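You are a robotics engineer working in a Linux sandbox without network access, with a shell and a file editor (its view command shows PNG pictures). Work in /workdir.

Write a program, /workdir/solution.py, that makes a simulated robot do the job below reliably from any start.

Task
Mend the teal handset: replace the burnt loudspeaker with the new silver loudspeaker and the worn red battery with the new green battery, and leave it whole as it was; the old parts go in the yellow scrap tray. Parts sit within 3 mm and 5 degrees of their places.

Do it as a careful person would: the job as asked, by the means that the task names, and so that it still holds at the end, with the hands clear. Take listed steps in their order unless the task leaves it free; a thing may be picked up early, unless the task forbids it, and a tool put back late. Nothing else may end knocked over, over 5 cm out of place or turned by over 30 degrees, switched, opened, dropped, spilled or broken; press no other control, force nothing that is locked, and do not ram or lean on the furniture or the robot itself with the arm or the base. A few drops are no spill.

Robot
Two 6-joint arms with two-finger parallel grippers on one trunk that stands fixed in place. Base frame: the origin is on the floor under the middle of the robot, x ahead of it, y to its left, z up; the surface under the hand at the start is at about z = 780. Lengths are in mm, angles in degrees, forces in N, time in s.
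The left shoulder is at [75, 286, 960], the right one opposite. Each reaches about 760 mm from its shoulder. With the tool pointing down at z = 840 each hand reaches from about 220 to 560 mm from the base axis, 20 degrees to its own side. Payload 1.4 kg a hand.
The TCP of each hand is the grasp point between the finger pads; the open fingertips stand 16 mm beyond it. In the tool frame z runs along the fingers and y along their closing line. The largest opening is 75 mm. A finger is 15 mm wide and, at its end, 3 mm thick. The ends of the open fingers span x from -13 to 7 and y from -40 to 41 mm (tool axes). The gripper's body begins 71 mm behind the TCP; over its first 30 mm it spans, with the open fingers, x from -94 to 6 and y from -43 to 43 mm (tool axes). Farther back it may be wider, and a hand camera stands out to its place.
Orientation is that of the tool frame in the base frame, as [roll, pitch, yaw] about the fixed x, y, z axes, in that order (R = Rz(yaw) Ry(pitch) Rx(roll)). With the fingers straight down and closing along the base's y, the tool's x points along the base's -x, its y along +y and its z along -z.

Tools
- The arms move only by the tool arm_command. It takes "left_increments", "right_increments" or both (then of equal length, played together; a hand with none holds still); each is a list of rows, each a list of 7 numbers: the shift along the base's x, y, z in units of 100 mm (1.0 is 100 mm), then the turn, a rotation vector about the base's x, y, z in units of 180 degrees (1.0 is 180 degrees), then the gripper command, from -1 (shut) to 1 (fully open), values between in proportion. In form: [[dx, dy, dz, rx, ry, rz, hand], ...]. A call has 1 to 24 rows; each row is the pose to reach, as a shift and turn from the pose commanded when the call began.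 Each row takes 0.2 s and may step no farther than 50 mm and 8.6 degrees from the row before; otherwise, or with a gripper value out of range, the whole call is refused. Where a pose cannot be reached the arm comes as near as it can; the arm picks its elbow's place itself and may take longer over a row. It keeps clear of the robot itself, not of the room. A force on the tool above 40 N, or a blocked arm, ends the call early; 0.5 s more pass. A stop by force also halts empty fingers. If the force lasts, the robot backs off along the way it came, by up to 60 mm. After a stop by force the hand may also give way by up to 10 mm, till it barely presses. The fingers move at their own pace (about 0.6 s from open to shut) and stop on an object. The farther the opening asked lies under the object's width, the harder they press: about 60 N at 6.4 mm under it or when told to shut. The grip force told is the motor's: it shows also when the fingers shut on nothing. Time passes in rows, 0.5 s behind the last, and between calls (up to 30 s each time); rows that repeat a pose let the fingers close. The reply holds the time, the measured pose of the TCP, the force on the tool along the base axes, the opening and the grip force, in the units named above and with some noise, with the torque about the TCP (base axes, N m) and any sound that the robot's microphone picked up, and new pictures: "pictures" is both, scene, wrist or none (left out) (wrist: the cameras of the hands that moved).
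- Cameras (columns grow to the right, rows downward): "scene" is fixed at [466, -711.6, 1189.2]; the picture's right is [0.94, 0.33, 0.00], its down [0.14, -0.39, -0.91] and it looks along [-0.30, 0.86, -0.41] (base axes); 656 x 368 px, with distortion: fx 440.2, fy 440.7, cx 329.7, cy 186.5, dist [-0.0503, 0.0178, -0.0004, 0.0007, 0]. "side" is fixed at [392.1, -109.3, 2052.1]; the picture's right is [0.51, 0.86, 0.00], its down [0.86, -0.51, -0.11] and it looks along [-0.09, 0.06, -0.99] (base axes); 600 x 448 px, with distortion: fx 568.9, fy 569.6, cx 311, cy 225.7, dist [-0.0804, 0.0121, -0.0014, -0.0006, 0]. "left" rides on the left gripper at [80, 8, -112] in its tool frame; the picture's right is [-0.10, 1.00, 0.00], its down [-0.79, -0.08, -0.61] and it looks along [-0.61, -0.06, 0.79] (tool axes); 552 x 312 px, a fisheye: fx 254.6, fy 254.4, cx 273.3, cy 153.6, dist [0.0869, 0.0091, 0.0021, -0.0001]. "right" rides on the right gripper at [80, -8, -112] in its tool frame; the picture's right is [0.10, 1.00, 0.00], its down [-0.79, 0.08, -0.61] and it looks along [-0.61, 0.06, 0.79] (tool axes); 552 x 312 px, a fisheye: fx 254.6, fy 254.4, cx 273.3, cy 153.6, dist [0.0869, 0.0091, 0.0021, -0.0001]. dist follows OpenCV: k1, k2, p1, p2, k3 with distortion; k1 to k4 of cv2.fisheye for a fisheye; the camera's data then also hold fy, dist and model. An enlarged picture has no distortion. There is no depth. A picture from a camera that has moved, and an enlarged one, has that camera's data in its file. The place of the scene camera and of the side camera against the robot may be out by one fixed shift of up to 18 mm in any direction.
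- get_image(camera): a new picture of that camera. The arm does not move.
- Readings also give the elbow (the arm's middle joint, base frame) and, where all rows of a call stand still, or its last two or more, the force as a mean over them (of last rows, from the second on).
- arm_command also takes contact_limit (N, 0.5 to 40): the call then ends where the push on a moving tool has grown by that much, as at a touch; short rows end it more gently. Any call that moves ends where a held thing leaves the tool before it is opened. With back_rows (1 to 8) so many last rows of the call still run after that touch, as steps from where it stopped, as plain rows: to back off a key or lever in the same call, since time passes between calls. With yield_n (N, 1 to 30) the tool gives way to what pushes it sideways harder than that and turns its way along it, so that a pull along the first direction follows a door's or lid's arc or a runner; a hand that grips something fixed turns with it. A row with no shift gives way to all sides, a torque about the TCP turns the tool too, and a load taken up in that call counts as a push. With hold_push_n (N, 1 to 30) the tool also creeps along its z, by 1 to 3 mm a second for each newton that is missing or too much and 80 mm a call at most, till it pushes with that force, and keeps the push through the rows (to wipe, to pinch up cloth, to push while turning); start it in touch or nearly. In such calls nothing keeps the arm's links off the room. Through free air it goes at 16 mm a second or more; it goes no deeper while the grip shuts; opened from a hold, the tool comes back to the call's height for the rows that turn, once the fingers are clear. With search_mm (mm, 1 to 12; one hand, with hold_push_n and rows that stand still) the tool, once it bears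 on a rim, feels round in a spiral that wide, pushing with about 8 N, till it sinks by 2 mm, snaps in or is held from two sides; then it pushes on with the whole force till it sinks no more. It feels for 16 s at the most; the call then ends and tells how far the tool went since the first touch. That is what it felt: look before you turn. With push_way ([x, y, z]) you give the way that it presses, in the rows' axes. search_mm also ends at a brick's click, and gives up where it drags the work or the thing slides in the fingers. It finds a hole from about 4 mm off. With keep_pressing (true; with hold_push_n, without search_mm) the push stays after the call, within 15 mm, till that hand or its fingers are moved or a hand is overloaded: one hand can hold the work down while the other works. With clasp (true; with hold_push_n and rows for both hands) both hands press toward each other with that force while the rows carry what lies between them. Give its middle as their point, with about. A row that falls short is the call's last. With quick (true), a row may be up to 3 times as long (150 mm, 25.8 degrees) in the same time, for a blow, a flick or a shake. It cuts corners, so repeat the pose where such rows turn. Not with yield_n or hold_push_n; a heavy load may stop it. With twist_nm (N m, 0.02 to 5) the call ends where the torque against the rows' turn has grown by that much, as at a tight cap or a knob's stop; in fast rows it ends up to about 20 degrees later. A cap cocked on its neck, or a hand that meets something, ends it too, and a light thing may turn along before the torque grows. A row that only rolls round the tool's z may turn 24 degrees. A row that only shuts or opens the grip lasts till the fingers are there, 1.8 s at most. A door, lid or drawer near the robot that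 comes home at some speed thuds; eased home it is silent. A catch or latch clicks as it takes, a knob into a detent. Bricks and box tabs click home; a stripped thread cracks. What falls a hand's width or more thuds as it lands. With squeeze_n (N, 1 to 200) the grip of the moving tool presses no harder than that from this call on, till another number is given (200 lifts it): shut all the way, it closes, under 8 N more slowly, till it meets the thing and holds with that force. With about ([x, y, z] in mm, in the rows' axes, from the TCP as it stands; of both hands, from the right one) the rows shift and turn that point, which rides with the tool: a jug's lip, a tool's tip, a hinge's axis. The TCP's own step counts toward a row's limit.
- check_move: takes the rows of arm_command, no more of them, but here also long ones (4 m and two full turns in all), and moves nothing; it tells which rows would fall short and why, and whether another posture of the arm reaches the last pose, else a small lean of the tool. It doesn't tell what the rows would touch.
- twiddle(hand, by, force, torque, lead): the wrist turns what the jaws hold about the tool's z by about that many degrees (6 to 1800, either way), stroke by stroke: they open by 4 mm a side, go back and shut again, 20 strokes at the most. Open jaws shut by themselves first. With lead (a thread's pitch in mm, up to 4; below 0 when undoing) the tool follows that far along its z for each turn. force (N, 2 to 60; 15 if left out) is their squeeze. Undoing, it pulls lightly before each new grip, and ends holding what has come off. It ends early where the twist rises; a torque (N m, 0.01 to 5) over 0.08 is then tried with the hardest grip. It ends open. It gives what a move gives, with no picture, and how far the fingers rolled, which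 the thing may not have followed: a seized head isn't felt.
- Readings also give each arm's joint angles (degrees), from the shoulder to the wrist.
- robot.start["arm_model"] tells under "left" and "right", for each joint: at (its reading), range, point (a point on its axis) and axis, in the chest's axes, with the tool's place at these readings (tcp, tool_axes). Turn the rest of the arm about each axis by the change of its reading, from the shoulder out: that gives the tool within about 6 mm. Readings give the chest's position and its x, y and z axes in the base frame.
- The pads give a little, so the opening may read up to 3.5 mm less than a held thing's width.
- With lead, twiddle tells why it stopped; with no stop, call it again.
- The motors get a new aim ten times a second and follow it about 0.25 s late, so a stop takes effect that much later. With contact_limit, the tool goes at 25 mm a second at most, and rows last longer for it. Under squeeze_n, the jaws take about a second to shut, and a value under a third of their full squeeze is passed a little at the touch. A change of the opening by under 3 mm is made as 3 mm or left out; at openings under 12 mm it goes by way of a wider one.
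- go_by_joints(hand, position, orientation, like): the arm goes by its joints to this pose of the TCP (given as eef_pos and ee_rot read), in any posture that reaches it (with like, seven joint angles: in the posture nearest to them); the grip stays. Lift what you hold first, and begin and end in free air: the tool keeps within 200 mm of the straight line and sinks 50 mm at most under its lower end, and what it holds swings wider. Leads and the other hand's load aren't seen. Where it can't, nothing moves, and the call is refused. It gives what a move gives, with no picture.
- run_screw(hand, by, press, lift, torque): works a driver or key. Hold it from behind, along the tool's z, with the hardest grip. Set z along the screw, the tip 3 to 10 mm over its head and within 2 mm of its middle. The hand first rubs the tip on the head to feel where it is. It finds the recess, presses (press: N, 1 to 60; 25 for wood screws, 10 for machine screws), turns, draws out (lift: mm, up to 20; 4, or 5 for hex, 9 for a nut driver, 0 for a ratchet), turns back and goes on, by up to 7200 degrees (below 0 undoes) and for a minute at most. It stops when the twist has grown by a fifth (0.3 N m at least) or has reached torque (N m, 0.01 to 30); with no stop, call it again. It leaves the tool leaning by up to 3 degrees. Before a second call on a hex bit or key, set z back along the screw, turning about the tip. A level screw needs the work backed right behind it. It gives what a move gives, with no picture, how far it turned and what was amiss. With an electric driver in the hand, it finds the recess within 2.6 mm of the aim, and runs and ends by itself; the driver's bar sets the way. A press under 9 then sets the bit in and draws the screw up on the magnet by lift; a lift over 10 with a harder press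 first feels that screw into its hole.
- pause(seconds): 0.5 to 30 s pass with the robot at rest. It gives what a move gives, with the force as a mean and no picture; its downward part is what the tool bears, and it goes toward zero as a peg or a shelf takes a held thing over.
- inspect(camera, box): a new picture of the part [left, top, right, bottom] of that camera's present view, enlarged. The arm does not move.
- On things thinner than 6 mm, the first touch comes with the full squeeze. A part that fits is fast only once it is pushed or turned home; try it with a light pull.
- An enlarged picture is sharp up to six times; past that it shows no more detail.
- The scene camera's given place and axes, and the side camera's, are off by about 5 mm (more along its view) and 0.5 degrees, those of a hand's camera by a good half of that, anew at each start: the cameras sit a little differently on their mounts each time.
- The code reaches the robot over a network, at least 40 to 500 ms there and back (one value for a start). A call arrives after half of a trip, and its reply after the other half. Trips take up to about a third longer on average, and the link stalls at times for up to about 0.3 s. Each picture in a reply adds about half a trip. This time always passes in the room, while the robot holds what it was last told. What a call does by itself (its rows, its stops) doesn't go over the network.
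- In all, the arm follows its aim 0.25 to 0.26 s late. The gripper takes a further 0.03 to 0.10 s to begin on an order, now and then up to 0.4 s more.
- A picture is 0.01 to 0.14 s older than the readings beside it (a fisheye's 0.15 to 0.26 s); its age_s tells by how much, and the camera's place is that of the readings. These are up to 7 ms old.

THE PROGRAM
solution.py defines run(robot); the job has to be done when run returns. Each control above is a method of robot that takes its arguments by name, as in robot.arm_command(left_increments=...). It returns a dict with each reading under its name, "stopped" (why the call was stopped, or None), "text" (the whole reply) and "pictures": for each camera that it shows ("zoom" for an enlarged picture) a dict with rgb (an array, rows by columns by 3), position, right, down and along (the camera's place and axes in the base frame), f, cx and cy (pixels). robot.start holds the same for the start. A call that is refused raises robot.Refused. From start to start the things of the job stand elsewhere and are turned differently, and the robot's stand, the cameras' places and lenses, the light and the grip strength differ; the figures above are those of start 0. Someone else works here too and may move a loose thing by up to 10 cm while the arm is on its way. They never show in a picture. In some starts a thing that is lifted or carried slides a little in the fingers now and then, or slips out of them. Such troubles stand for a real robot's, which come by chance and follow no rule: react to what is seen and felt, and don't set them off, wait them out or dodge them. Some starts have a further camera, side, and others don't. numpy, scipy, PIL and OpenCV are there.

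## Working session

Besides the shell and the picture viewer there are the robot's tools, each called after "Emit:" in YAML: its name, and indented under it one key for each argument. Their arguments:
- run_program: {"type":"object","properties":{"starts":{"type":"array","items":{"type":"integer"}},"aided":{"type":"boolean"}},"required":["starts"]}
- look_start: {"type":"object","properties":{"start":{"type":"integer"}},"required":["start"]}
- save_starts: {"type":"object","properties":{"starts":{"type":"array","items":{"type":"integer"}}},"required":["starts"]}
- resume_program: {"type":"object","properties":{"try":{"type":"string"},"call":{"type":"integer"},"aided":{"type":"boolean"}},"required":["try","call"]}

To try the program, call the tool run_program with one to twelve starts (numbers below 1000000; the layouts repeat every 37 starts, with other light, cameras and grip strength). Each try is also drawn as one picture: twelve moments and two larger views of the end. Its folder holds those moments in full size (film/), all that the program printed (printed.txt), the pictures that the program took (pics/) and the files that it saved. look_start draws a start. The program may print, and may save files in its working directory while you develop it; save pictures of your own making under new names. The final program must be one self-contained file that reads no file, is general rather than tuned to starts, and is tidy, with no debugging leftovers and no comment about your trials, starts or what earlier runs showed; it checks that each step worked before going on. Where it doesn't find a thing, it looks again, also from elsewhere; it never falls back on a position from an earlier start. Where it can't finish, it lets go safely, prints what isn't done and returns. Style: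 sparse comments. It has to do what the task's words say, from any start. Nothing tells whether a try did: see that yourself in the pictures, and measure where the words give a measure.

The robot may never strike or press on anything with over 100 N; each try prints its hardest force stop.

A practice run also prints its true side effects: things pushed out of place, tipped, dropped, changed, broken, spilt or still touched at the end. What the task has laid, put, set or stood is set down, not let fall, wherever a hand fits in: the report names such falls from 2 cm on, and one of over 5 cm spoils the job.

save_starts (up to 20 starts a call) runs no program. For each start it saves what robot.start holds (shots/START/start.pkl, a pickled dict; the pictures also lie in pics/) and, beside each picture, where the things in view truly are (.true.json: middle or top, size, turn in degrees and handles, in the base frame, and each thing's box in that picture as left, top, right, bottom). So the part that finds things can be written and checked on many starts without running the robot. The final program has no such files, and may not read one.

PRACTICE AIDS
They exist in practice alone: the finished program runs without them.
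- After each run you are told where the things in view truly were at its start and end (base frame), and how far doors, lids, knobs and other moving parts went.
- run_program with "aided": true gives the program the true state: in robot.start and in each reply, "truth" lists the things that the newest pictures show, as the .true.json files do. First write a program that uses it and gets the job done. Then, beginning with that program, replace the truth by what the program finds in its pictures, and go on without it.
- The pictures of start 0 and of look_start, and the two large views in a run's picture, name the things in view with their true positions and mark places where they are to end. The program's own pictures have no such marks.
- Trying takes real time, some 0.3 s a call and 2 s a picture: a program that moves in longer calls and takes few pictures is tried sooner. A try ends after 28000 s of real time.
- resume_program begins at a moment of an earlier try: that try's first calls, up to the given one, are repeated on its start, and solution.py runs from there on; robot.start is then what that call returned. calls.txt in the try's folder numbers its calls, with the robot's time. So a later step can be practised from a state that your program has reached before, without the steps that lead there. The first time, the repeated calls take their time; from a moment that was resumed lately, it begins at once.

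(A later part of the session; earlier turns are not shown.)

View /tmp/m.jpg

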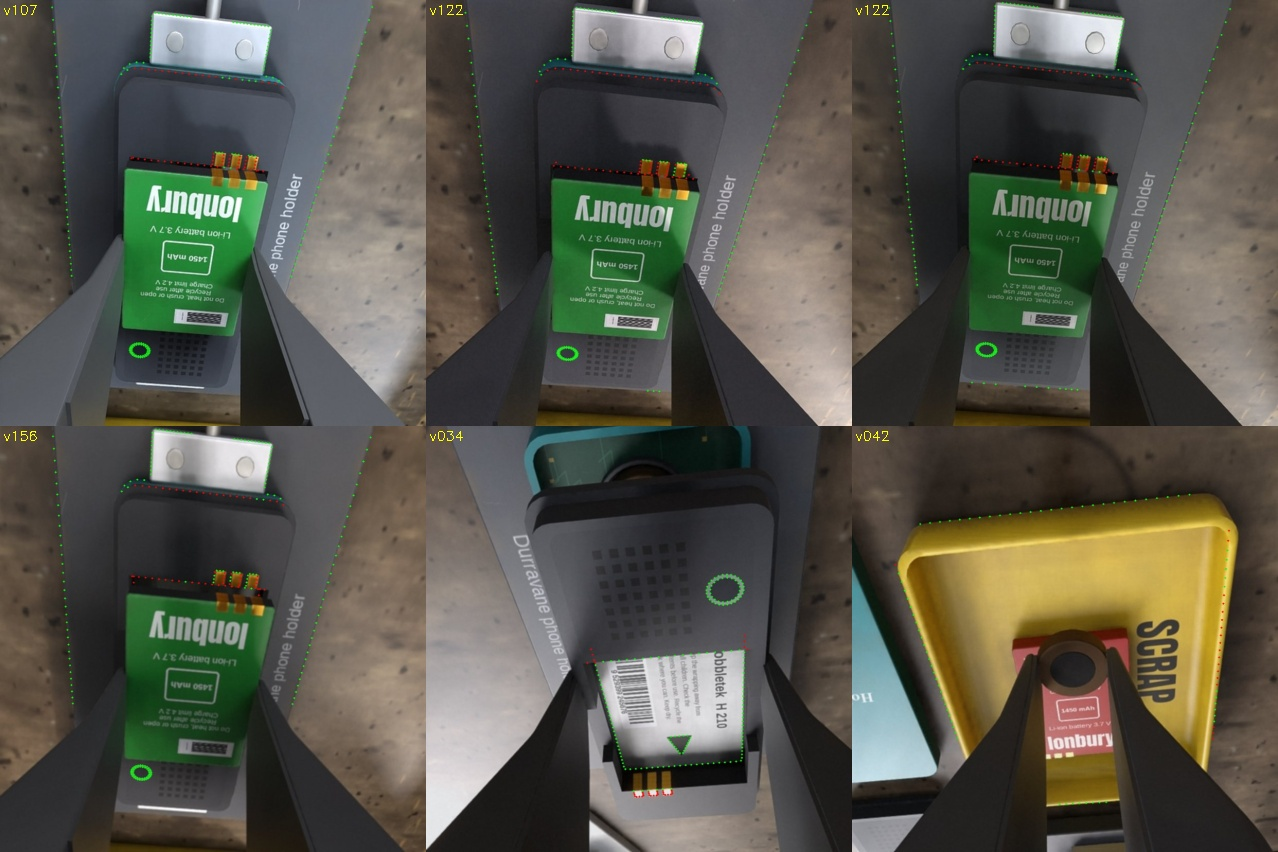

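```bash
cd /workdir && wc -l src/*.py && cat b.sh && cat src/a_core.py
```

```text
  297 src/a_core.py
  101 src/b_models.py
  269 src/c_hand.py
  582 src/d_job.py
 1249 total
#!/bin/bash
# ./b.sh ['python statements']  : development build
cd /workdir; cat src/*.py dev/debug.py > solution.py; echo "$1" >> solution.py; python3 -m py_compile solution.py
"""Replace the loudspeaker and the battery of the teal handset.

Poses are 4 x 4 matrices in mm. Every part is modelled where it sits in the handset: the origin is on
the table under the holder's middle, y runs towards the loudspeaker and z up. A hand's readings are
some millimetres and degrees off, so each hand steers by what its own camera sees of a thing.
"""
from collections import namedtuple
from itertools import product

import cv2
import numpy as np
from numpy.linalg import inv, norm
from scipy.ndimage import gaussian_filter1d
from scipy.spatial.transform import Rotation

TABLE = 780.0


class Trouble(Exception):
    """A step that did not work."""


# ---------------------------------------------------------------- geometry

def pose(axes=np.eye(3), at=(0, 0, 0)):
    T = np.eye(4)
    T[:3, :3], T[:3, 3] = axes, at
    return T


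def shift(x=0.0, y=0.0, z=0.0):
    return pose(at=(x, y, z))


def turn(x=0.0, y=0.0, z=0.0):
    return pose(Rotation.from_rotvec([x, y, z], degrees=True).as_matrix())


def apply(T, points):
    return np.asarray(points, float) @ T[:3, :3].T + T[:3, 3]


def rotvec(T):
    return Rotation.from_matrix(T[:3, :3]).as_rotvec(degrees=True)


def yaw_of(T):
    return np.degrees(np.arctan2(T[1, 0], T[0, 0]))


def levelled(T):
    return pose(turn(z=yaw_of(T))[:3, :3], T[:3, 3])


def difference(start, end):
    """Shift and turn from one pose to another, along and about the base's axes."""
    return np.r_[end[:3, 3] - start[:3, 3], rotvec(end @ inv(start))]


def moved(start, way):
    return pose((turn(*way[3:]) @ start)[:3, :3], start[:3, 3] + way[:3])


DOWN = turn(y=180)


# ---------------------------------------------------------------- pictures

COLOURS = {
    'teal': (-1.0, 0.1, 0.9), 'green': (-0.6, 1.2, -0.6), 'red': (1.0, -0.5, -0.5),
    'gold': (0.5, 0.5, -1.0), 'light': (0.33, 0.33, 0.33), 'cyan': (-0.4, 0.7, 0.5), 'brown': (2.0, -0.7, -1.3),
}
RATIOS = {'steel': (2, 0), 'rust': (0, 1)}


class View:
    """A picture and its camera."""

    def __init__(self, picture):
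        self.rgb, self.f, self.centre = picture['rgb'], picture['f'], np.array([picture['cx'], picture['cy']])
        self.lens, self.dist = picture.get('model'), picture.get('dist')
        u, _, v = np.linalg.svd(np.array([picture['right'], picture['down'], picture['along']], float).T)
        self.camera = pose(u @ v, picture['position'])
        self.size = np.array(self.rgb.shape[1::-1])
        self.hidden = []
        self.channels = {}

    def pixels(self, X):
        """Pixels of points given in the camera's frame."""
        if self.dist is None:
            return X[:, :2] / X[:, 2:] * self.f + self.centre
        k, r = self.dist, np.maximum(norm(X[:, :2], axis=1), 1e-9)
        angle = np.arctan2(r, X[:, 2])
        if self.lens == 'fisheye':
            radius = angle * (1 + k[0] * angle ** 2 + k[1] * angle ** 4)
        else:
            t = np.tan(np.minimum(angle, 1.1))
            radius = t * (1 + k[0] * t ** 2 + k[1] * t ** 4)
        return X[:, :2] * (radius / r)[:, None] * self.f + self.centre

    def channel(self, name):
        if name not in self.channels:
            rgb = cv2.GaussianBlur(self.rgb.astype(np.float32), (0, 0), 0.7)
            if name in RATIOS:
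                a, b = (rgb[..., k] for k in RATIOS[name])
                self.channels[name] = 5 * (a - b) / (a + b + 20)
            else:
                self.channels[name] = rgb @ np.float32(COLOURS[name]) / 100
        return self.channels[name]

    def sample(self, name, u):
        u = u.astype(np.float32)
        return cv2.remap(self.channel(name), u[..., 0], u[..., 1], cv2.INTER_LINEAR, borderMode=cv2.BORDER_REPLICATE)

    def shows(self, X, solids=()):
        """Which points lie in the picture and outside the outlines of the convex solids."""
        mask = np.zeros(self.rgb.shape[:2], np.uint8)
        for solid in list(solids) + self.hidden:
            solid = solid[solid[:, 2] > 5]
            if len(solid) > 2:
                hull = cv2.convexHull(self.pixels(solid).clip(-2e4, 2e4).astype(np.int32))
                cv2.fillConvexPoly(mask, hull, 1)
                cv2.polylines(mask, [hull], True, 1, 6)
        u = self.pixels(X)
        seen = (u > 3).all(1) & (u < self.size - 4).all(1) & (X[:, 2] > 10)
        seen[seen] = mask[u[seen, 1].astype(int), u[seen, 0].astype(int)] == 0
        return seen


# ---------------------------------------------------------------- fitting edges

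# The colour channel falls (sign 1) or rises (sign -1) along `out`. `wall` keeps only the points whose
# wall faces the camera (1) or faces away (-1); `under` are solids of the same model that hide them.
Edge = namedtuple('Edge', 'points along out channel sign wall weight under')
Fit = namedtuple('Fit', 'pose share count')


def outline(width, length, radius, middle=(0, 0), step=2.0):
    """Points and outward normals round a rectangle with rounded corners."""
    points, normals = [], []
    for k, corner in enumerate(((1, 1), (-1, 1), (-1, -1), (1, -1))):
        n = np.array([np.cos(k * np.pi / 2), np.sin(k * np.pi / 2)])
        reach, half = (width / 2, length / 2 - radius) if k % 2 == 0 else (length / 2, width / 2 - radius)
        count = int(2 * half / step + 0.5)
        for s in (np.arange(count) + 0.5) / max(count, 1):
            points.append(n * reach + np.array([-n[1], n[0]]) * (2 * s - 1) * half)
            normals.append(n)
        count = int(radius * np.pi / 2 / step + 0.5)
        for s in (np.arange(count) + 0.5) / max(count, 1):
            n = np.array([np.cos((k + s) * np.pi / 2), np.sin((k + s) * np.pi / 2)])
            points.append(np.multiply(corner, (width / 2 - radius, length / 2 - radius)) + radius * n)
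            normals.append(n)
    return np.array(points) + middle, np.array(normals)


def circle(diameter, middle=(0, 0), step=1.5):
    return outline(diameter, diameter, diameter / 2, middle, step)


def joined(outlines):
    return tuple(np.concatenate(column) for column in zip(*outlines))


def edge(shape, z, channel, sign=1, wall=0, weight=1.0, where=None, under=()):
    points, normals = shape
    keep = slice(None) if where is None else where(*points.T)
    points, normals = np.insert(points[keep], 2, z, axis=1), np.insert(normals[keep], 2, 0, axis=1)
    return Edge(points, np.cross([0, 0, 1], normals), normals, channel, sign, wall, weight, under)


def prism(width, length, radius, bottom, top, middle=(0, 0)):
    points = outline(width, length, radius, middle, 3)[0]
    return np.concatenate([np.insert(points, 2, z, axis=1) for z in (bottom, top)])


def visible(view, T, e):
    """The visible points of an edge, with their pixels and their normals in the picture."""
    keep = e.wall * ((inv(T)[:3, 3] - e.points) * e.out).sum(1) >= 0
    keep &= view.shows(apply(T, e.points), [apply(T, solid) for solid in e.under])
    points = e.points[keep]
    u = view.pixels(apply(T, points))
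    n = (view.pixels(apply(T, points + 0.1 * e.along[keep])) - u)[:, ::-1] * [1, -1]
    n *= np.sign(((view.pixels(apply(T, points + 0.1 * e.out[keep])) - u) * n).sum(1))[:, None]
    return points, u, n / np.maximum(norm(n, axis=1), 1e-9)[:, None]


def strongest(view, e, u, n, radius):
    """The strongest step of the edge's colour along each normal, and whether it is clear."""
    s = np.arange(-radius - 2, radius + 2.01, 0.5)
    grid, side = u[:, None] + n[:, None] * s[None, :, None], (n[:, ::-1] * [1, -1])[:, None]
    profile = sum(view.sample(e.channel, grid + k * side) for k in (-1.5, 0, 1.5)) / 3
    step = -2 * e.sign * gaussian_filter1d(profile, 1.5, axis=1, order=1)
    k, i = step[:, 4:-4].argmax(1) + 4, np.arange(len(u))
    a, b, c = step[i, k - 1], step[i, k], step[i, k + 1]
    offset = s[k] + 0.25 * (a - c) / np.minimum(a - 2 * b + c, -1e-6)
    return u + n * offset.clip(-radius, radius)[:, None], (b > 0.035) & (abs(offset) < radius)


def fit(view, model, guess, radii=(12, 6, 3, 2), stiff=0.5):
    """Pose of a model near the guess. `stiff` holds its turn to the guess, in pixels a degree."""
    T = first = inv(view.camera) @ guess
    prior = np.repeat([(57.3 * stiff) ** 2, 0.0025], 3)
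    for radius in radii:
        rows = []
        for e in model:
            points, u, n = visible(view, T, e)
            if len(points):
                found, clear = strongest(view, e, u, n, radius)
                rows.append((points, found, n, clear * e.weight))
        if not rows:
            return Fit(guess, 0.0, 0)
        points, found, n, weight = (np.concatenate(column) for column in zip(*rows))
        for k in range(8):
            X = apply(T, points)
            middle, miss = X.mean(0), ((view.pixels(X) - found) * n).sum(1)
            J = np.c_[n / X[:, 2:], -(n * X[:, :2]).sum(1) / X[:, 2] ** 2] * view.f
            J = np.c_[np.cross(X - middle, J), J]
            w = weight / (1 + (miss / max(0.8, radius / (1.5 + 0.5 * k))) ** 2) ** 2
            away = np.r_[np.radians(rotvec(T @ inv(first))), middle - apply(first, points).mean(0)]
            d = -np.linalg.solve(J.T @ (J * w[:, None]) + np.diag(prior), J.T @ (w * miss) + prior * away)
            T = shift(*(middle + d[3:])) @ turn(*np.degrees(d[:3])) @ shift(*-middle) @ T
    good = (weight > 0) & (abs(miss) < max(1.3, 0.25 * view.f / middle[2]))
    return Fit(view.camera @ T, good.mean(), int(good.sum()))


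def slide(view, model, guess, reach, step):
    """The guess, slid across the picture to where it fits the model best, and the score there."""
    steps = np.arange(-reach, reach + 0.1, step)
    moves = np.stack(np.meshgrid(steps, steps, 0), -1).reshape(-1, 3)
    T, score = inv(view.camera) @ guess, np.zeros(len(moves))
    for e in model:
        points, _, n = (column[::2] for column in visible(view, T, e))
        if len(points):
            X = apply(T, points)[None] + moves[:, None]
            u = view.pixels(X.reshape(-1, 3)).reshape(len(moves), -1, 2)
            n = n * max(2, 0.7 * step * view.f / X[..., 2].mean())
            contrast = e.sign * (view.sample(e.channel, u - n) - view.sample(e.channel, u + n))
            score += e.weight * contrast.clip(-0.1, 0.3).sum(1)
    return score.max(), view.camera @ shift(*moves[score.argmax()]) @ T


def match(view, model, guess, yaws):
    """The best fit of a model within two centimetres or so of the guess."""
    middle = apply(guess, np.concatenate([e.points for e in model]).mean(0))
    ray = view.camera[:3, 3] - middle
    scale = view.f / norm(ray)
    radii = (int(np.clip(2.2 * scale, 6, 26)), int(np.clip(scale, 4, 10)), 3, 2)
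    fits = [fit(view, model, slide(view, model, guess, 4.8, 0.8)[1], radii)]
    if fits[0].share < 0.93:
        starts = [slide(view, model, shift(*(middle + rise * ray / norm(ray))) @ turn(z=yaw) @ shift(*-middle) @ guess, 21, 1.75)
                  for yaw in yaws for rise in (-24, -12, 0, 12, 24)]
        fits += [fit(view, model, start, radii) for _, start in sorted(starts, key=lambda start: -start[0])[:4]]
        fits.append(fit(view, model, max(fits, key=merit).pose, radii))
    return max(fits, key=merit)


def merit(found):
    return found.share * found.count


# ---------------------------------------------------------------- finding by colour

# A patch of colour that gives a thing away: its size, and its middle in the thing's frame.
Mark = namedtuple('Mark', 'colour width length middle')


def from_above(view, centre, reach, step):
    """The picture laid on the level plane through the centre: rows along y, columns along x."""
    steps = np.arange(-reach, reach + 0.1, step)
    grid = np.stack(np.broadcast_arrays(steps[None], steps[:, None], 0.0), -1) + centre
    X = apply(inv(view.camera), grid.reshape(-1, 3))
    u = view.pixels(X).reshape(len(steps), -1, 2).astype(np.float32)
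    return cv2.remap(view.rgb, u, None, cv2.INTER_LINEAR).astype(np.float32), view.shows(X).reshape(u.shape[:2])


def patches(view, mark, centre, reach=220):
    """The misfit and pose of patches like the mark, the likeliest first."""
    step = min(2, mark.width / 12)
    rgb, seen = from_above(view, centre, reach, step)
    tint = rgb @ np.float32(COLOURS[mark.colour]) / (rgb.mean(2) + 20 if mark.colour != 'light' else 255)
    tint, found = cv2.GaussianBlur(tint, (0, 0), 0.8) * seen, []
    for level in np.arange(0.15, 1.3, 0.1):
        for contour in cv2.findContours(np.uint8(tint > level), cv2.RETR_LIST, cv2.CHAIN_APPROX_SIMPLE)[0]:
            at, size, angle = cv2.minAreaRect(contour)
            size = (np.array(size) + 1) * step
            if size[0] > size[1]:
                size, angle = size[::-1], angle + 90
            misfit = abs(np.log(size / (mark.width, mark.length))).sum()
            misfit += max(0, 0.7 - cv2.contourArea(contour) * step ** 2 / (size - step + 1e-6).prod())
            at = np.array(at) * step - reach
            if misfit < 0.8:
                found.append((misfit + norm(at) / reach / 4 - 0.8 * level, at, (angle + 90) % 180 - 90))
    kept = []
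    for misfit, at, angle in sorted(found, key=lambda f: f[0]):
        if all(norm(at - other) > mark.width / 2 for _, other, _ in kept):
            kept.append((misfit, at, angle))
    return [(misfit, shift(*centre) @ shift(*at) @ turn(z=angle)) for misfit, at, angle in kept]
```

```bash
cd /workdir && cat src/b_models.py src/c_hand.py
```

```text
# ---------------------------------------------------------------- models

def holder_edges(under):
    jaws = outline(33.45, 152.45, 0.3, step=1)
    return [
        edge(jaws, 18.7, 'light', wall=-1, where=lambda x, y: abs(y) > 65, under=under),
        edge(jaws, 18, 'light', wall=1, weight=0.3, where=lambda x, y: (abs(y) > 65) & (abs(x) > 5), under=under),
        edge(outline(40, 127.45, 0, step=1.5), 18.7, 'light', sign=-1, wall=1, where=lambda x, y: abs(x) < 15, under=under),
        edge(outline(91.9, 176, 6.3, step=3), 11.35, 'steel', wall=-1, weight=0.3,
             where=lambda x, y: (y > 0) | (abs(x) > 9), under=under),
        edge(outline(54.1, 125.7, 7), 12.7, 'teal', wall=1, weight=0.5, where=lambda x, y: abs(x) > 19),
    ]


def pad_edges(opening):
    """The outline of the two fingertips against the teal cover, in the frame of their flat ends."""
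    points, along, out = [], [], []
    for side in (1, -1):
        y = side * opening / 2
        for a, b, n, count in (((4.5, y, 0), (-4.5, y, 0), (0, -side, 0), 10),
                               ((-6.5, y, -1), (-14, y, -7.5), (0, -side, 0), 6),
                               ((5.3, y + 0.4 * side, 0), (5.3, y + 0.9 * side, 0), (1, 0, 1), 3),
                               ((5.7, y + 1.7 * side, 0.25), (5.7, y + 2.2 * side, 0.25), (1, 0, 1), 3)):
            points += list(np.linspace(a, b, count))
            along += [np.subtract(b, a)] * count
            out += [n] * count
    return [Edge(np.array(points), np.array(along), np.array(out, float), 'cyan', -1, 0, 1.0, ())]


def finger_solids(opening):
    profile = ((7, -7, 1, 4), (7, -35, -24, 9), (7, -95, -61, 30))
    solids = [np.array([(x, side * (opening / 2 + t), z) for near, far, z, thick in pair
                        for x in (near, far) for t in (-1, thick)])
              for side in (1, -1) for pair in (profile[:2], profile[1:])]
    return solids + [np.array([(x, y, z) for x in (7, -95) for y in (-60, 60) for z in (-61, -86)], float)]


def polygon(corners, step=1.5):
    """Points and outward normals along corners given anticlockwise."""
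    sides = []
    for a, b in zip(np.array(corners, float), np.roll(corners, -1, axis=0)):
        count = int(norm(b - a) / step)
        sides.append((np.linspace(a, b, count + 2)[1:-1], np.tile((b - a)[::-1] * [1, -1] / norm(b - a), (count, 1))))
    return joined(sides)


def battery_edges(colour):
    return [
        edge(outline(42, 60.7, 1, (0, -8.95)), 28.8, colour, wall=-1),
        edge(outline(16.9, 12.4, 1.2, (0.05, -11.3), 1.5), 29.1, colour, sign=-1, weight=0.5),
        edge(outline(19.4, 6.8, 0, (-7.55, 13.55), 1.5), 29.1, colour, sign=-1),
    ]


def disc_edges(colour, sign):
    """The raised middle of a loudspeaker."""
    return [edge(circle(12.27, (0, 42), 0.7), z, colour, sign, wall) for z, wall in ((23, -1), (22.6, 1))]


COVER_SOLID = prism(55, 126.8, 7, 24, 33)
FRAME_SOLID = np.r_[prism(54, 126, 7, 21, 23), prism(49.6, 122, 6, 19, 31)]
BATTERY_SOLID = prism(42, 60.7, 1, 23, 29, (0, -8.95))
SPEAKER_SOLID = prism(20, 20, 10, 17, 23, (0, 42))
BODY_SOLID = prism(54, 126, 7, 12, 21)
HOLDER_SOLID = np.r_[prism(92, 176, 6, 0, 12), COVER_SOLID]
TRAY_SOLID = prism(100, 130, 10, 0, 20)
BLOCK_SOLID = prism(84, 120, 1, 9, 15, (-6, 12.5))

COVER = [
    edge(outline(55.05, 126.4, 7), 32.3, 'teal', wall=-1),
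    edge(outline(55, 126.6, 7), 24.2, 'teal', wall=1, weight=0.4),
    edge(circle(8.35, (18.1, 41.05), 0.8), 32.9, 'light'),
    edge(circle(6.1, (18.1, 41.05), 0.8), 32.9, 'light', sign=-1),
]
CONTACTS = joined([outline(3, 4.2, 0, (x, -41.9), 1.2) for x in (-15.95, -10.9, -5.9)])
FRAME = [
    edge(circle(8.35, (14.9, 40.9), 1), 31.05, 'light'),
    edge(circle(6.65, (14.9, 40.9), 1), 31.05, 'light', sign=-1),
    edge(CONTACTS, 31.05, 'gold', weight=0.5, where=lambda x, y: y < -40),
]
WELL = [
    edge(outline(41.1, 60, 1, (0, -8.9)), 22.75, 'light', wall=-1),
    edge(outline(42.7, 61.75, 0, (0, -8.8)), 31, 'light', wall=1, where=lambda x, y: (y < -23) | (y > 5)),
    edge(polygon([(0.05, -32.9), (4.1, -22.1), (-4, -22.1)]), 22.7, 'light', sign=-1),
]
RIM = [
    edge(outline(54, 126, 7, (0, 0.1)), 21, 'teal', wall=-1),
    edge(outline(49.5, 121.6, 5.1), 20.9, 'teal', sign=-1, weight=0.5),
    edge(outline(36.2, 29.55, 0.5, (0, -4.9)), 17.05, 'light'),
]
SEAM = [edge(outline(53.6, 125.4, 7, (0.1, 0.2)), 20.6, 'teal', sign=-1, wall=1, weight=0.5)]
FOOT = [edge(outline(92, 176, 6.3, step=3), 2.5, 'steel', wall=1, weight=0.7)]
BURNT, SILVER = disc_edges('brown', -1), disc_edges('gold', 1)
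UPTURNED = [edge(circle(19.8, (0, 42), 1.1), z, 'rust', wall=wall) for z, wall in ((18.2, 1), (22.8, -1))]
TRAY = [edge(outline(100, 130, 10, step=3), 19, 'gold', where=lambda x, y: (abs(x) < 40) | (abs(y) < 55))]

CLOSED = holder_edges([BODY_SOLID, COVER_SOLID]) + COVER
FRAMED = holder_edges([BODY_SOLID, FRAME_SOLID]) + FRAME + SEAM
BARE = holder_edges([BODY_SOLID]) + RIM
FROM_THE_SIDE = holder_edges([BODY_SOLID, COVER_SOLID]) + SEAM + FOOT

# ---------------------------------------------------------------- hands

CARRY = 43
STILL = np.zeros(6)


class Hand:
    """One arm. Its `pose` is that of the middle between the fingers' flat ends."""

    def __init__(self, robot, side):
        self.robot, self.side = robot, side
        self.sign = 1 if side == 'left' else -1
        self.offset, self.bend, self.tip = np.eye(4), np.eye(4), shift(z=16)
        self.grip, self.settled, self.resting, self.helping = 1.0, True, False, False
        self.load, self.held, self.stuck, self.pushed = None, None, False, np.zeros(3)
        self.seen_low = 0.0
        self.read(robot.start)
        self.aim, self.samples = self.tool, 1
        arm = robot.start['arm_model'][side]
        used = [j for j, (low, high) in enumerate(arm['range']) if high > low]
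        self.axes, self.points, self.home_angles, self.limits = (
            np.array(arm[key], float)[used] for key in ('axis', 'point', 'at', 'range'))
        self.home = pose(np.transpose(arm['tool_axes']), arm['tcp'])
        self.chest = np.array(robot.start['chest position'])
        self.eye = View(robot.start['pictures'][side])
        self.mount = inv(self.tool) @ self.eye.camera

    def read(self, reply):
        axes = Rotation.from_euler('xyz', reply[self.side + '_ee_rot'], degrees=True).as_matrix()
        self.tool = pose(axes, reply[self.side + '_eef_pos'])
        self.force = np.array(reply[self.side + '_wrist_force'])
        self.opening = reply[self.side + '_opening']
        return reply

    @property
    def frame(self):
        """The tool's pose with the known errors of the readings taken out."""
        return self.offset @ self.tool @ self.bend

    @property
    def pose(self):
        return self.frame @ self.tip

    def reading_for(self, goal):
        return inv(self.offset) @ goal @ inv(self.bend @ self.tip)

    def straighten(self, seen, yaw):
        """Learn the wrist's error from a level thing, and return where that thing then is."""
        wrist = self.frame @ shift(z=-150)
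        swing = moved(wrist, np.r_[0, 0, 0, rotvec(turn(z=yaw) @ inv(seen))]) @ inv(wrist)
        self.bend = self.bend @ inv(self.frame) @ swing @ self.frame
        return swing @ seen

    def play(self, rows, **options):
        """Rows of shift (mm) and turn (degrees) from the pose commanded now."""
        sent = [[float(v) for v in (*np.divide(row[:3], 100), *np.divide(row[3:], 180), self.grip)] for row in rows]
        reply = self.read(self.robot.arm_command(**{self.side + '_increments': sent}, **options))
        self.resting = False
        if reply['stopped'] or 'out of reach' in reply['text']:
            self.aim, self.samples = self.tool, 0
        else:
            self.aim = moved(self.aim, rows[-1])
        self.settled = False
        self.check_load()
        return reply

    def check_load(self):
        part = self.load
        if part:
            part.pose = self.pose @ inv(self.held)
            if self.opening < part.width - 4:
                part.pose = part.pose if self.stuck else part.lying(part.pose)
                self.load, self.stuck = None, False
                raise Trouble(f'the {part.name} slipped out of the fingers')

    def settle(self):
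        """Wait till the arm has come to rest."""
        for _ in range(0 if self.settled else 5):
            before = self.tool
            self.read(self.robot.pause(seconds=0.5))
            if norm(difference(before, self.tool) * (1, 1, 1, 3, 3, 3)) < 0.8:
                break
        self.settled = True
        self.check_load()

    def move(self, goal, step=35.0):
        """Go through free air. The joints stick and slip, so the commanded pose is averaged over moves."""
        way = difference(self.aim, self.reading_for(goal))
        count = int(np.clip(np.ceil(max(norm(way[:3]) / step, norm(way[3:]) / 7.5)), 1, 24))
        if self.play([way * (k + 1) / count for k in range(count)])['stopped']:
            raise Trouble(f'the {self.side} hand was stopped on its way')
        self.settle()
        lag = difference(self.aim, self.tool)
        self.samples = 1 if norm(lag[:3]) > 5 else min(self.samples + 1, 3)
        self.aim = moved(self.aim, lag / self.samples)

    def nudge(self, way, rows=2, **options):
        """Shift the commanded pose, also against what the hand touches."""
        return self.play([np.r_[np.multiply(way, min(1, (k + 1) / rows)), 0, 0, 0] for k in range(rows + 1)], **options)

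    def clear_height(self):
        if self.load:
            return TABLE + CARRY + self.held[2, 3] - self.load.bottom
        return TABLE + 70

    def rise(self):
        lack = self.clear_height() - self.pose[2, 3]
        if lack > 4:
            self.move(shift(z=lack) @ self.pose, step=10 if self.load else 25)

    def travel(self, goal):
        """Go over the things on the table to the goal, or to the clear height above it."""
        self.rise()
        goal = shift(z=max(0, self.clear_height() - goal[2, 3])) @ goal
        for _ in range(2):
            if norm(difference(self.pose, goal)) > 4:
                self.move(goal, step=20 if self.load else 35)

    def rest(self):
        if not self.resting:
            self.travel(shift(260, 480 * self.sign, TABLE + 170) @ self.grasp(0, 0, 0, 30))
            self.resting = True

    def open(self, width):
        self.grip = float(np.clip(width / 37.5 - 1, -1, 1))
        self.play([STILL] * 2)

    def close_on(self, part):
        """Grip a part; where the fingers catch on its wider seat, try a little higher."""
        for _ in range(5):
            self.grip, self.seen_low = -1.0, 0.0
            self.play([STILL] * 3, squeeze_n=part.squeeze)
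            excess = self.opening - part.width
            if abs(excess) < 1.3:
                return
            self.open(part.spread)
            if excess < 0:
                break
            self.nudge((0, 0, 1))
        raise Trouble(f'the grip on the {part.name} was not right')

    def deepen(self, part):
        """Slide the grip down a part's sides till the fingertips stand on something."""
        self.open(part.width + 3.5)
        self.push(np.array([0, 0, -1.5]), 5, 9)
        self.close_on(part)

    def touch_down(self):
        """Sink till what the hand holds stands on something."""
        for _ in range(5):
            before = self.pose[2, 3]
            if self.nudge((0, 0, -24), 12, contact_limit=10)['stopped'] and before - self.pose[2, 3] < 2:
                return
            if self.pose[2, 3] < TABLE - 20:
                break
        raise Trouble('nothing to set the part down on')

    def release(self):
        part, self.load, self.stuck = self.load, None, False
        self.open(part.spread)
        self.rise()

    def push(self, way, force, depth):
        """Press on step by step, up to a force or a snap, and tell whether it snapped."""
        while norm(self.pushed) < depth:
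            reply = self.nudge(way)
            self.pushed = np.zeros(3) if reply['stopped'] else self.pushed + way
            if 'snap' in reply['text']:
                return True
            if reply['stopped'] or 'out of reach' in reply['text'] or self.force[2] > force:
                break
        return False

    def pull(self, force):
        """Pull upwards step by step, up to a force, and tell whether the load came free."""
        start = self.pose[2, 3]
        while self.stuck and self.pushed[2] < 40 and self.pose[2, 3] < start + 9:
            reply = self.nudge((0, 0, 2.5))
            self.pushed = np.zeros(3) if reply['stopped'] else self.pushed + (0, 0, 2.5)
            if 'pop' in reply['text'] or (self.pose[2, 3] > start + 5 and abs(self.force[2]) < 5):
                self.stuck, self.pushed = False, np.zeros(3)
            elif reply['stopped'] or -self.force[2] > force:
                break
        self.ease()
        return not self.stuck

    def ease(self):
        """Take back the push or pull."""
        back, self.pushed = -self.pushed * (0.85, 0.85, 1), np.zeros(3)
        if back.any():
            self.nudge(back, int(norm(back) / 6) + 1)
            self.aim, self.samples = self.tool, 0

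    def view(self, picture):
        view = View(picture)
        view.camera = self.frame @ inv(self.tool) @ view.camera
        self.hide_in(view)
        return view

    def hide_in(self, view):
        view.hidden += [apply(inv(view.camera) @ self.pose, solid) for solid in finger_solids(self.opening)]

    def look_around(self):
        return self.view(self.robot.get_image(camera=self.side)['pictures'][self.side])

    def look(self, points, margin=14):
        """An enlarged picture of these points."""
        self.settle()
        u = self.eye.pixels(apply(inv(self.frame @ self.mount), points))
        margin = np.maximum(margin, 36 - np.ptp(u, axis=0) / 2)
        low = np.clip(u.min(0) - margin, 0, self.eye.size - 40)
        high = np.clip(u.max(0) + margin, low + 40, self.eye.size)
        return self.view(self.robot.inspect(camera=self.side, box=[float(v) for v in (*low, *high)])['pictures']['zoom'])

    def raised(self, part, T, rise):
        """A part's pose, slid along the camera's line of sight till it is so much higher."""
        ray = (self.frame @ self.mount)[:3, 3] - apply(T, part.middle)
        return shift(*(ray * rise / ray[2])) @ T

    def find_tips(self):
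        """Measure where the fingertips are for the camera, against a plain teal spot."""
        self.open(24)
        view = self.look(apply(self.pose, [(x, y, 0) for x in (-22, 18) for y in (-25, 25)]), 0)
        view.hidden = []
        found = max((fit(view, pad_edges(self.opening), self.pose @ shift(x=x), (60, 40, 30, 20, 10, 6, 3), stiff=100)
                     for x in (-9, -3, 3)), key=merit)
        tip = inv(self.frame) @ found.pose
        if found.share < 0.75 or norm(tip[:3, 3] - (0, 0, 16)) > 15:
            raise Trouble(f'the {self.side} fingertips were not made out')
        self.tip = shift(*tip[:3, 3])

    def grasp(self, y, z, lean, yaw=0):
        """Pose of the fingers across a part, with their lowest corner at z. They lean away from the camera."""
        above = shift(0, y, z + 5.3 * np.sin(np.radians(lean))) @ turn(z=self.sign * (yaw - 90)) @ DOWN
        return above @ shift(x=-min(0.3 * lean, 2.4)) @ turn(y=-lean)

    def angles(self, tool):
        """The joint angles at which the tool reads this pose, or None."""
        goal, q = shift(*-self.chest) @ tool, np.array([30.0, 45, 70, 60, 90, -45])
        for _ in range(25):
            T, lines = np.eye(4), []
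            for axis, point, angle in zip(self.axes, self.points, q - self.home_angles):
                lines.append((T[:3, :3] @ axis, apply(T, point)))
                spin = cv2.Rodrigues(axis * np.radians(angle))[0]
                T = T @ pose(spin, point - spin @ point)
            T = T @ self.home
            miss = difference(T, goal) * (1, 1, 1, 3, 3, 3)
            if norm(miss) < 0.5:
                return q
            axes, points = np.array(lines).transpose(1, 0, 2)
            J = np.c_[np.radians(np.cross(axes, T[:3, 3] - points)), 3 * axes].T
            q = q + np.linalg.solve(J.T @ J + 0.05 * np.eye(len(q)), J.T @ miss).clip(-15, 15)
        return None

    def reaches(self, goal, spare=0):
        """Whether the arm takes this pose with its elbow bent and its joints, as read and in truth, off their stops."""
        for tool, slack in ((goal @ inv(self.tip), 8 + spare), (self.reading_for(goal), 4)):
            q = self.angles(tool)
            if q is None or q[2] < 38 or (q < self.limits[:, 0] + slack).any() or (q > self.limits[:, 1] - slack).any():
                return False
        return True

    def lean_for(self, places, y, z, yaw=0, most=40, spare=0):
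        """The least lean with which a part can be gripped at all these places, and lifted."""
        for lean in range(0, most + 1, 2):
            if all(self.reaches(shift(z=h) @ place @ self.grasp(y, z, lean, yaw), spare) for h in (30, 0) for place in places):
                return lean
        return None
```

```bash
cd /workdir && sed -n 1,330p src/d_job.py
```

```text
# ---------------------------------------------------------------- things

class Thing:
    """Something to be found, and the pose at which it was last seen."""

    def __init__(self, name, edges, solid, mark, disc=False):
        self.name, self.edges, self.solid, self.mark, self.disc = name, edges, solid, mark, disc
        self.bottom, self.top, self.middle = solid[:, 2].min(), solid[:, 2].max(), (solid.min(0) + solid.max(0)) / 2
        self.grip = (0, 25)
        self.pose = None

    def lying(self, T):
        """The pose flat on the table below this one."""
        x, y, _ = apply(T, self.middle)
        return shift(x, y, TABLE - self.bottom) @ turn(z=yaw_of(T)) @ shift(*-self.middle[:2])

    def turned(self, T, *angles):
        """The pose turned about the middle of its mark."""
        return T @ shift(*self.mark.middle) @ turn(*angles) @ shift(*np.negative(self.mark.middle))

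    def away(self, start, end):
        """Shift of its middle and turn from one pose to another, in the axes of the first."""
        return np.r_[apply(inv(start) @ end, self.middle) - self.middle, rotvec(inv(start) @ end)]


class Part(Thing):
    """Something to be gripped. `width` is the opening read in the grip, `entry` the height above its seat at
    which it starts to go in. The right hand fits a long part by `right_y`, to keep the handset's end in view."""

    def __init__(self, name, edges, solid, mark, grip, width, spread, squeeze, entry, lean,
                 press=None, right_y=None, disc=False):
        super().__init__(name, edges, solid, mark, disc)
        self.grip, self.width, self.spread, self.squeeze = grip, width, spread, squeeze
        self.entry, self.lean, self.press = entry, lean, press
        self.right_y = grip[0] if right_y is None else right_y

    def veer(self):
        """Have a disc taken another way round next time."""
        if self.disc:
            self.pose = self.turned(self.pose, 0, 0, 70 if yaw_of(self.pose) < 20 else -110)

    def entered(self, miss):
        return norm(miss[:2]) < 1.6 and miss[2] < self.entry - 0.4 and norm(miss[3:]) < (5 if self.disc else 3)


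def battery(colour):
    return Part(f'{colour} battery', battery_edges(colour), BATTERY_SOLID, Mark(colour, 42, 61, (0, -9, 29)),
                grip=(-9, 26.2), width=41, spread=52, squeeze=60, entry=8, lean=20)


SOCKET_RIM = 2.25
POST = 8


def speaker(name, edges, colour, height):
    return Part(f'{name} loudspeaker', edges, SPEAKER_SOLID, Mark(colour, 12.3, 12.3, (0, 42, 23)), disc=True,
                grip=(42, height), width=18.7, spread=33, squeeze=30, entry=SOCKET_RIM - 0.5, lean=10)


# ---------------------------------------------------------------- the job

Plan = namedtuple('Plan', 'lean yaw y hand goal')
TRIES = 8
# Heights above a grip at which the fingers are lined up, and the miss allowed sideways and in height.
STAGES = [(30, 6, 15), (11, 3, 4), (0, 2.5, 0.65)]
FREE_SPOTS = ((-105, 200), (-105, 60), (-105, -50), (-5, 335), (-105, 340))


class Job:
    def __init__(self, robot):
        self.robot = robot
        self.hands = [Hand(robot, 'left'), Hand(robot, 'right')]
        self.cover = Part('cover', COVER, COVER_SOLID, Mark('teal', 55, 127, (0, 0, 33)),
                          grip=(12, 26.8), width=54, spread=66, squeeze=60, entry=7, lean=30, press=33, right_y=-12)
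        self.frame = Part('inner frame', FRAME + WELL, FRAME_SOLID, Mark('light', 41, 60, (0, -9, 23)),
                          grip=(12, 27.3), width=48.6, spread=64, squeeze=60, entry=2, lean=30, press=23, right_y=-31)
        self.red, self.green = battery('red'), battery('green')
        self.burnt, self.silver = speaker('burnt', BURNT, 'red', 20.5), speaker('silver', SILVER, 'gold', 18.5)
        self.parts = [self.cover, self.frame, self.red, self.green, self.burnt, self.silver]
        self.tray = Thing('scrap tray', TRAY, TRAY_SOLID, Mark('gold', 100, 130, (0, 0, 18)))
        self.tray.grip = (15, 25)
        self.handset = Thing('handset', CLOSED, HOLDER_SOLID, self.cover.mark)
        self.inside = [self.burnt, self.frame, self.red, self.cover]
        self.block = None

    def other(self, hand):
        return self.hands[hand is self.hands[0]]

    def loose(self):
        return [part for part in self.parts if part not in self.inside and part.pose is not None]

    def on_handset(self, part, place):
        return norm(part.away(self.handset.pose, place)[:2]) < 25

    def set_inside(self, parts):
        """Note what the handset holds, from the bottom up, and so what it looks like."""
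        self.inside, handset = parts, self.handset
        if self.cover in parts:
            handset.edges, handset.mark = CLOSED, self.cover.mark
        elif self.frame in parts:
            handset.edges = FRAMED + (WELL if parts[-1] is self.frame else parts[-1].edges)
            handset.mark = parts[-1].mark
        else:
            handset.edges, handset.mark = BARE + (parts[-1].edges if parts else []), Mark('teal', 54, 126, (0, 0, 21))

    # ------------------------------------------------------------ seeing

    def see(self, hand, thing, guess):
        """The pose of a thing that is near the guess, or None."""
        view = hand.look(apply(guess, thing.solid))
        self.other(hand).hide_in(view)
        if thing not in self.parts:
            for part in self.loose():
                if part is not self.other(hand).load and (abs(apply(inv(guess) @ part.pose, part.middle)[:2]) < (60, 100)).all():
                    view.hidden.append(apply(inv(view.camera) @ part.pose, part.solid))
        yaws = (0,) if thing.disc else (-6, -3, 0, 3, 6)
        found = match(view, thing.edges, guess, yaws)
        if thing in self.parts and not thing.disc and thing is not hand.load:  # it may lie the other way round, or lean
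            for angles in ((0, 0, 180), (0, 20, 0), (0, -20, 0), (18, 0, 0), (-18, 0, 0)):
                if found.share < 0.85:
                    found = max(found, match(view, thing.edges, thing.turned(guess, *angles), yaws), key=merit)
        if thing is self.burnt and found.share < 0.72:
            found = match(view, UPTURNED, guess, yaws)
        height = apply(found.pose, thing.solid)[:, 2].min() - TABLE
        if found.share > 0.72 and found.count > 25 and -20 < height < CARRY + 25:
            return found.pose
        return None

    def hints(self, views, thing, near, reach):
        """Poses that the colours in the pictures suggest for a thing, turned as little as may be."""
        marks = [thing.mark] + [thing.mark._replace(width=20, length=20)] * (thing is self.burnt)
        centre = apply(near, thing.mark.middle)
        found = [patch for view, mark in product(views, marks) for patch in patches(view, mark, centre, reach)[:3]]
        for _, T in sorted(found, key=lambda patch: patch[0]):
            angle = 0 if thing.disc else (yaw_of(T) - yaw_of(near) + 90) % 180 - 90
            yield shift(*T[:3, 3]) @ turn(z=yaw_of(near) + angle) @ shift(*np.negative(thing.mark.middle))

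    def spot(self, hand, thing, near):
        """Look for a thing from where the hand is, and note its pose."""
        seen = self.see(hand, thing, near)
        if seen is None:
            hints = self.hints([hand.look_around()], thing, levelled(near), 170)
            seen = next((T for T in (self.see(hand, thing, hint) for hint in hints) if T is not None), None)
        if seen is not None:
            thing.pose = seen
        return seen is not None

    def places(self, thing):
        """Where to look for a thing, the likeliest place first."""
        pictures = self.robot.start['pictures']
        if thing.pose is None:
            centre = shift(430, 0) if self.handset.pose is None else self.handset.pose
            near, reach = thing.lying(centre @ shift(*-thing.middle)), 300
            yield from self.hints([View(picture) for picture in pictures.values()], thing, near, reach)
        else:
            near, reach = levelled(thing.pose), 160
            yield thing.pose
        views = [View(self.robot.get_image(camera=name)['pictures'][name]) for name in ('side', 'scene') if name in pictures]
        yield from self.hints(views, thing, near, reach)
        for angle in np.radians((90, 270, 180, 0, 135, 225, 45, 315)):
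            yield shift(0.65 * reach * np.cos(angle), 0.65 * reach * np.sin(angle)) @ near

    def go_over(self, hand, thing, place):
        """Bring an empty hand to where its camera has a good view of a place, if it reaches that far."""
        above = shift(*apply(place, (0, thing.grip[0], 0))[:2], TABLE + 55) @ turn(z=np.clip(yaw_of(place), -35, 35))
        for yaw, most in ((0, 24), (45, 40)):
            lean = hand.lean_for([above], 0, 0, yaw, most, spare=3)
            if lean is not None:
                self.other(hand).rest()
                hand.grip = 1.0
                hand.travel(above @ hand.grasp(0, 0, lean, yaw) @ shift(z=-30))
                return True
        return False

    def handiest(self, thing, place):
        """The hands, the one that works most upright at a place first."""
        leans = {hand: hand.lean_for([place], *thing.grip) for hand in self.hands}
        return sorted(self.hands, key=lambda hand: (90 if leans[hand] is None else leans[hand]) + 5 * hand.resting)

    def find(self, thing, hands=None):
        """Find a thing with the first of the hands that gets there, and return that hand."""
        tried = []
        for place in self.places(thing):
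            at = apply(place, thing.middle)
            if all(norm(at - other) > 40 for other in tried):
                tried.append(at)
                hand = next((hand for hand in hands or self.handiest(thing, place) if self.go_over(hand, thing, place)), None)
                if hand and self.spot(hand, thing, place):
                    return hand
        raise Trouble(f'the {thing.name} was not found')

    def follow(self, hand, thing):
        """Measure a thing again that should be where it was."""
        hand.settle()
        seen = self.see(hand, thing, thing.pose)
        if seen is None or norm(thing.away(thing.pose, seen)) > 18:
            raise Trouble(f'the {thing.name} is not where it was')
        if thing is hand.load:
            seen = hand.raised(thing, seen, hand.seen_low)
            hand.held = inv(seen) @ hand.pose
        thing.pose = seen

    def misfit(self, hand, part):
        """How far a part is from its seat in the handset."""
        self.follow(hand, part)
        self.follow(hand, self.handset)
        miss = part.away(self.handset.pose, part.pose)
        if part.disc and part is not hand.load:  # a small disc's bearing is seen well, its distance is not
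            miss = part.away(self.handset.pose, hand.raised(part, part.pose, -miss[2]))
        return miss

    # ------------------------------------------------------------ getting ready

    def calibrate(self, hand):
        """Learn a hand's errors from the closed handset, which lies level."""
        known = self.handset.pose
        self.find(self.handset, [hand])
        self.go_over(hand, self.handset, self.handset.pose)
        self.follow(hand, self.handset)
        seen = self.handset.pose
        agrees = known is not None and norm(self.handset.away(seen, known)) < 35
        seen = hand.straighten(seen, yaw_of(known if agrees else seen))
        true = self.handset.pose = self.handset.lying(known if agrees else seen)
        hand.offset = shift(*difference(seen, true)[:3]) @ hand.offset
        for yaw, most in ((0, 24), (45, 44)):
            lean = hand.lean_for([true], -22 + 20 * hand.sign, 45, yaw, most)
            if lean is not None:
                self.show_tips(hand, hand.grasp(0, 0, lean, yaw)[:3, :3])
                self.handset.pose = true
                return hand.find_tips()
        raise Trouble(f'the {hand.side} hand does not reach the handset')

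    def show_tips(self, hand, axes):
        """Hold the fingertips where the camera sees them against a plain part of the cover."""
        ray = axes @ (-0.55, 0, 0.83)
        place = pose(axes, (0, -22, 33) + ray * 22 / ray[2]) @ shift(x=5)
        hand.move(self.handset.pose @ shift(z=10) @ place)
        if not self.spot(hand, self.handset, self.handset.pose):
            raise Trouble('the handset is not where it was')
        hand.move(self.handset.pose @ place)

    def find_spares(self):
        self.find(self.green)
        self.block = apply(self.green.pose, BLOCK_SOLID)
        self.silver.pose = self.green.pose @ shift(y=6.8)

    # ------------------------------------------------------------ taking and laying

    def free_spots(self, part):
        """Poses for a part on the table, clear of the other things."""
        others = [thing for thing in self.loose() + [self.tray, self.handset] if thing is not part]
        taken = [self.block] + [apply(thing.pose, thing.solid) for thing in others]
        spots = [part.lying(shift(x, y) @ self.handset.pose @ shift(*-part.middle)) for x, y in FREE_SPOTS]
        return [spot for spot in spots if not any(overlap(apply(spot, part.solid), solid) for solid in taken)]

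    def plan(self, part, start, goals):
        """How a part is moved most upright to one of the goals, or None."""
        plans = []
        for goal, hand, yaw in product(goals, self.hands, (0, 30) if part.disc else (0,)):
            y = part.right_y if hand.sign < 0 and self.on_handset(part, goal) else part.grip[0]
            lean = hand.lean_for([start, goal], y, part.grip[1], yaw)
            if lean is not None:
                plans.append(Plan(lean, yaw, y, hand, goal))
        return min(plans, key=lambda plan: max(plan.lean, part.lean - 16) + plan.yaw / 10, default=None)

    def fetch(self, part, goals):
        """Take a part with a hand that can bring it to one of the goals, by way of the table if that is better."""
        start = self.handset.pose if part in self.inside else part.pose
        plan = self.plan(part, start, goals)
        if plan is None or plan.lean > part.lean:
            relays = [(self.plan(part, start, [spot]), self.plan(part, spot, goals)) for spot in self.free_spots(part)]
            first, second = min(filter(all, relays), key=lambda legs: legs[0].lean + legs[1].lean, default=(None, None))
            if first and (plan is None or (first if part in self.inside else second).lean < plan.lean - 6):
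                self.take(part, first)
                self.lay(first.hand, first.goal)
                plan = second
        if plan is None:
            self.find(self.handset if part in self.inside else part)
            if part not in self.inside:
                part.veer()
            raise Trouble(f'the {part.name} is out of reach')
        self.take(part, plan)
        return plan.hand, plan.goal

    def take(self, part, plan):
        hand, thing = plan.hand, self.handset if part in self.inside else part
        expected = thing.pose
        if self.find(thing, [hand, self.other(hand)]) is not hand or norm(thing.away(expected, thing.pose)[:2]) > 30:
            raise Trouble(f'the {thing.name} has been moved')
        hand.grip = part.spread / 37.5 - 1
        grasp = hand.grasp(plan.y, part.grip[1], plan.lean, plan.yaw)
        if part is self.silver and self.on_handset(part, plan.goal):
            self.pinch(hand, part, grasp)
        else:
            self.reach(hand, thing, part, grasp, STAGES)
            hand.close_on(part)
        if part is self.burnt:
            hand.deepen(part)
        part.pose, hand.held, hand.load = thing.pose, inv(thing.pose) @ hand.pose, part
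        hand.ease()
        self.set_inside([other for other in self.inside if other is not part])
        if part.press and self.on_handset(part, part.pose):
            self.pull_off(hand)
        hand.rise()
        self.follow(hand, part)

    def reach(self, hand, thing, part, grasp, stages):
        """Bring the fingers down round a part, looking again at each height.

        If they meet something on the way, anywhere below the part's top will do."""
        stages = list(stages)
        for k in range(14):
            height, aside, below = stages[0]
            hand.move(thing.pose @ shift(z=height) @ grasp, step=4 + height)
            self.follow(hand, thing)
            tips = (inv(thing.pose) @ hand.pose)[:3, 3]
            miss = tips - grasp[:3, 3] - (0, 0, height)
            stands = hand.force[2] > 5 and tips[2] < part.top - 0.7
            if norm(miss[:2]) < aside and (abs(miss[2]) < below + 0.07 * k or stands):
                stages.pop(0)
                if not stages:
                    return
            elif height < 30 and (norm(miss[:2]) > 7 or hand.force[2] > 13):
                break
        self.blocked(thing, part)

    def sound(self, hand, part, grasp):
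        """Feel for the ground beside a loudspeaker, and tell how far its underside is above the grasp.
```

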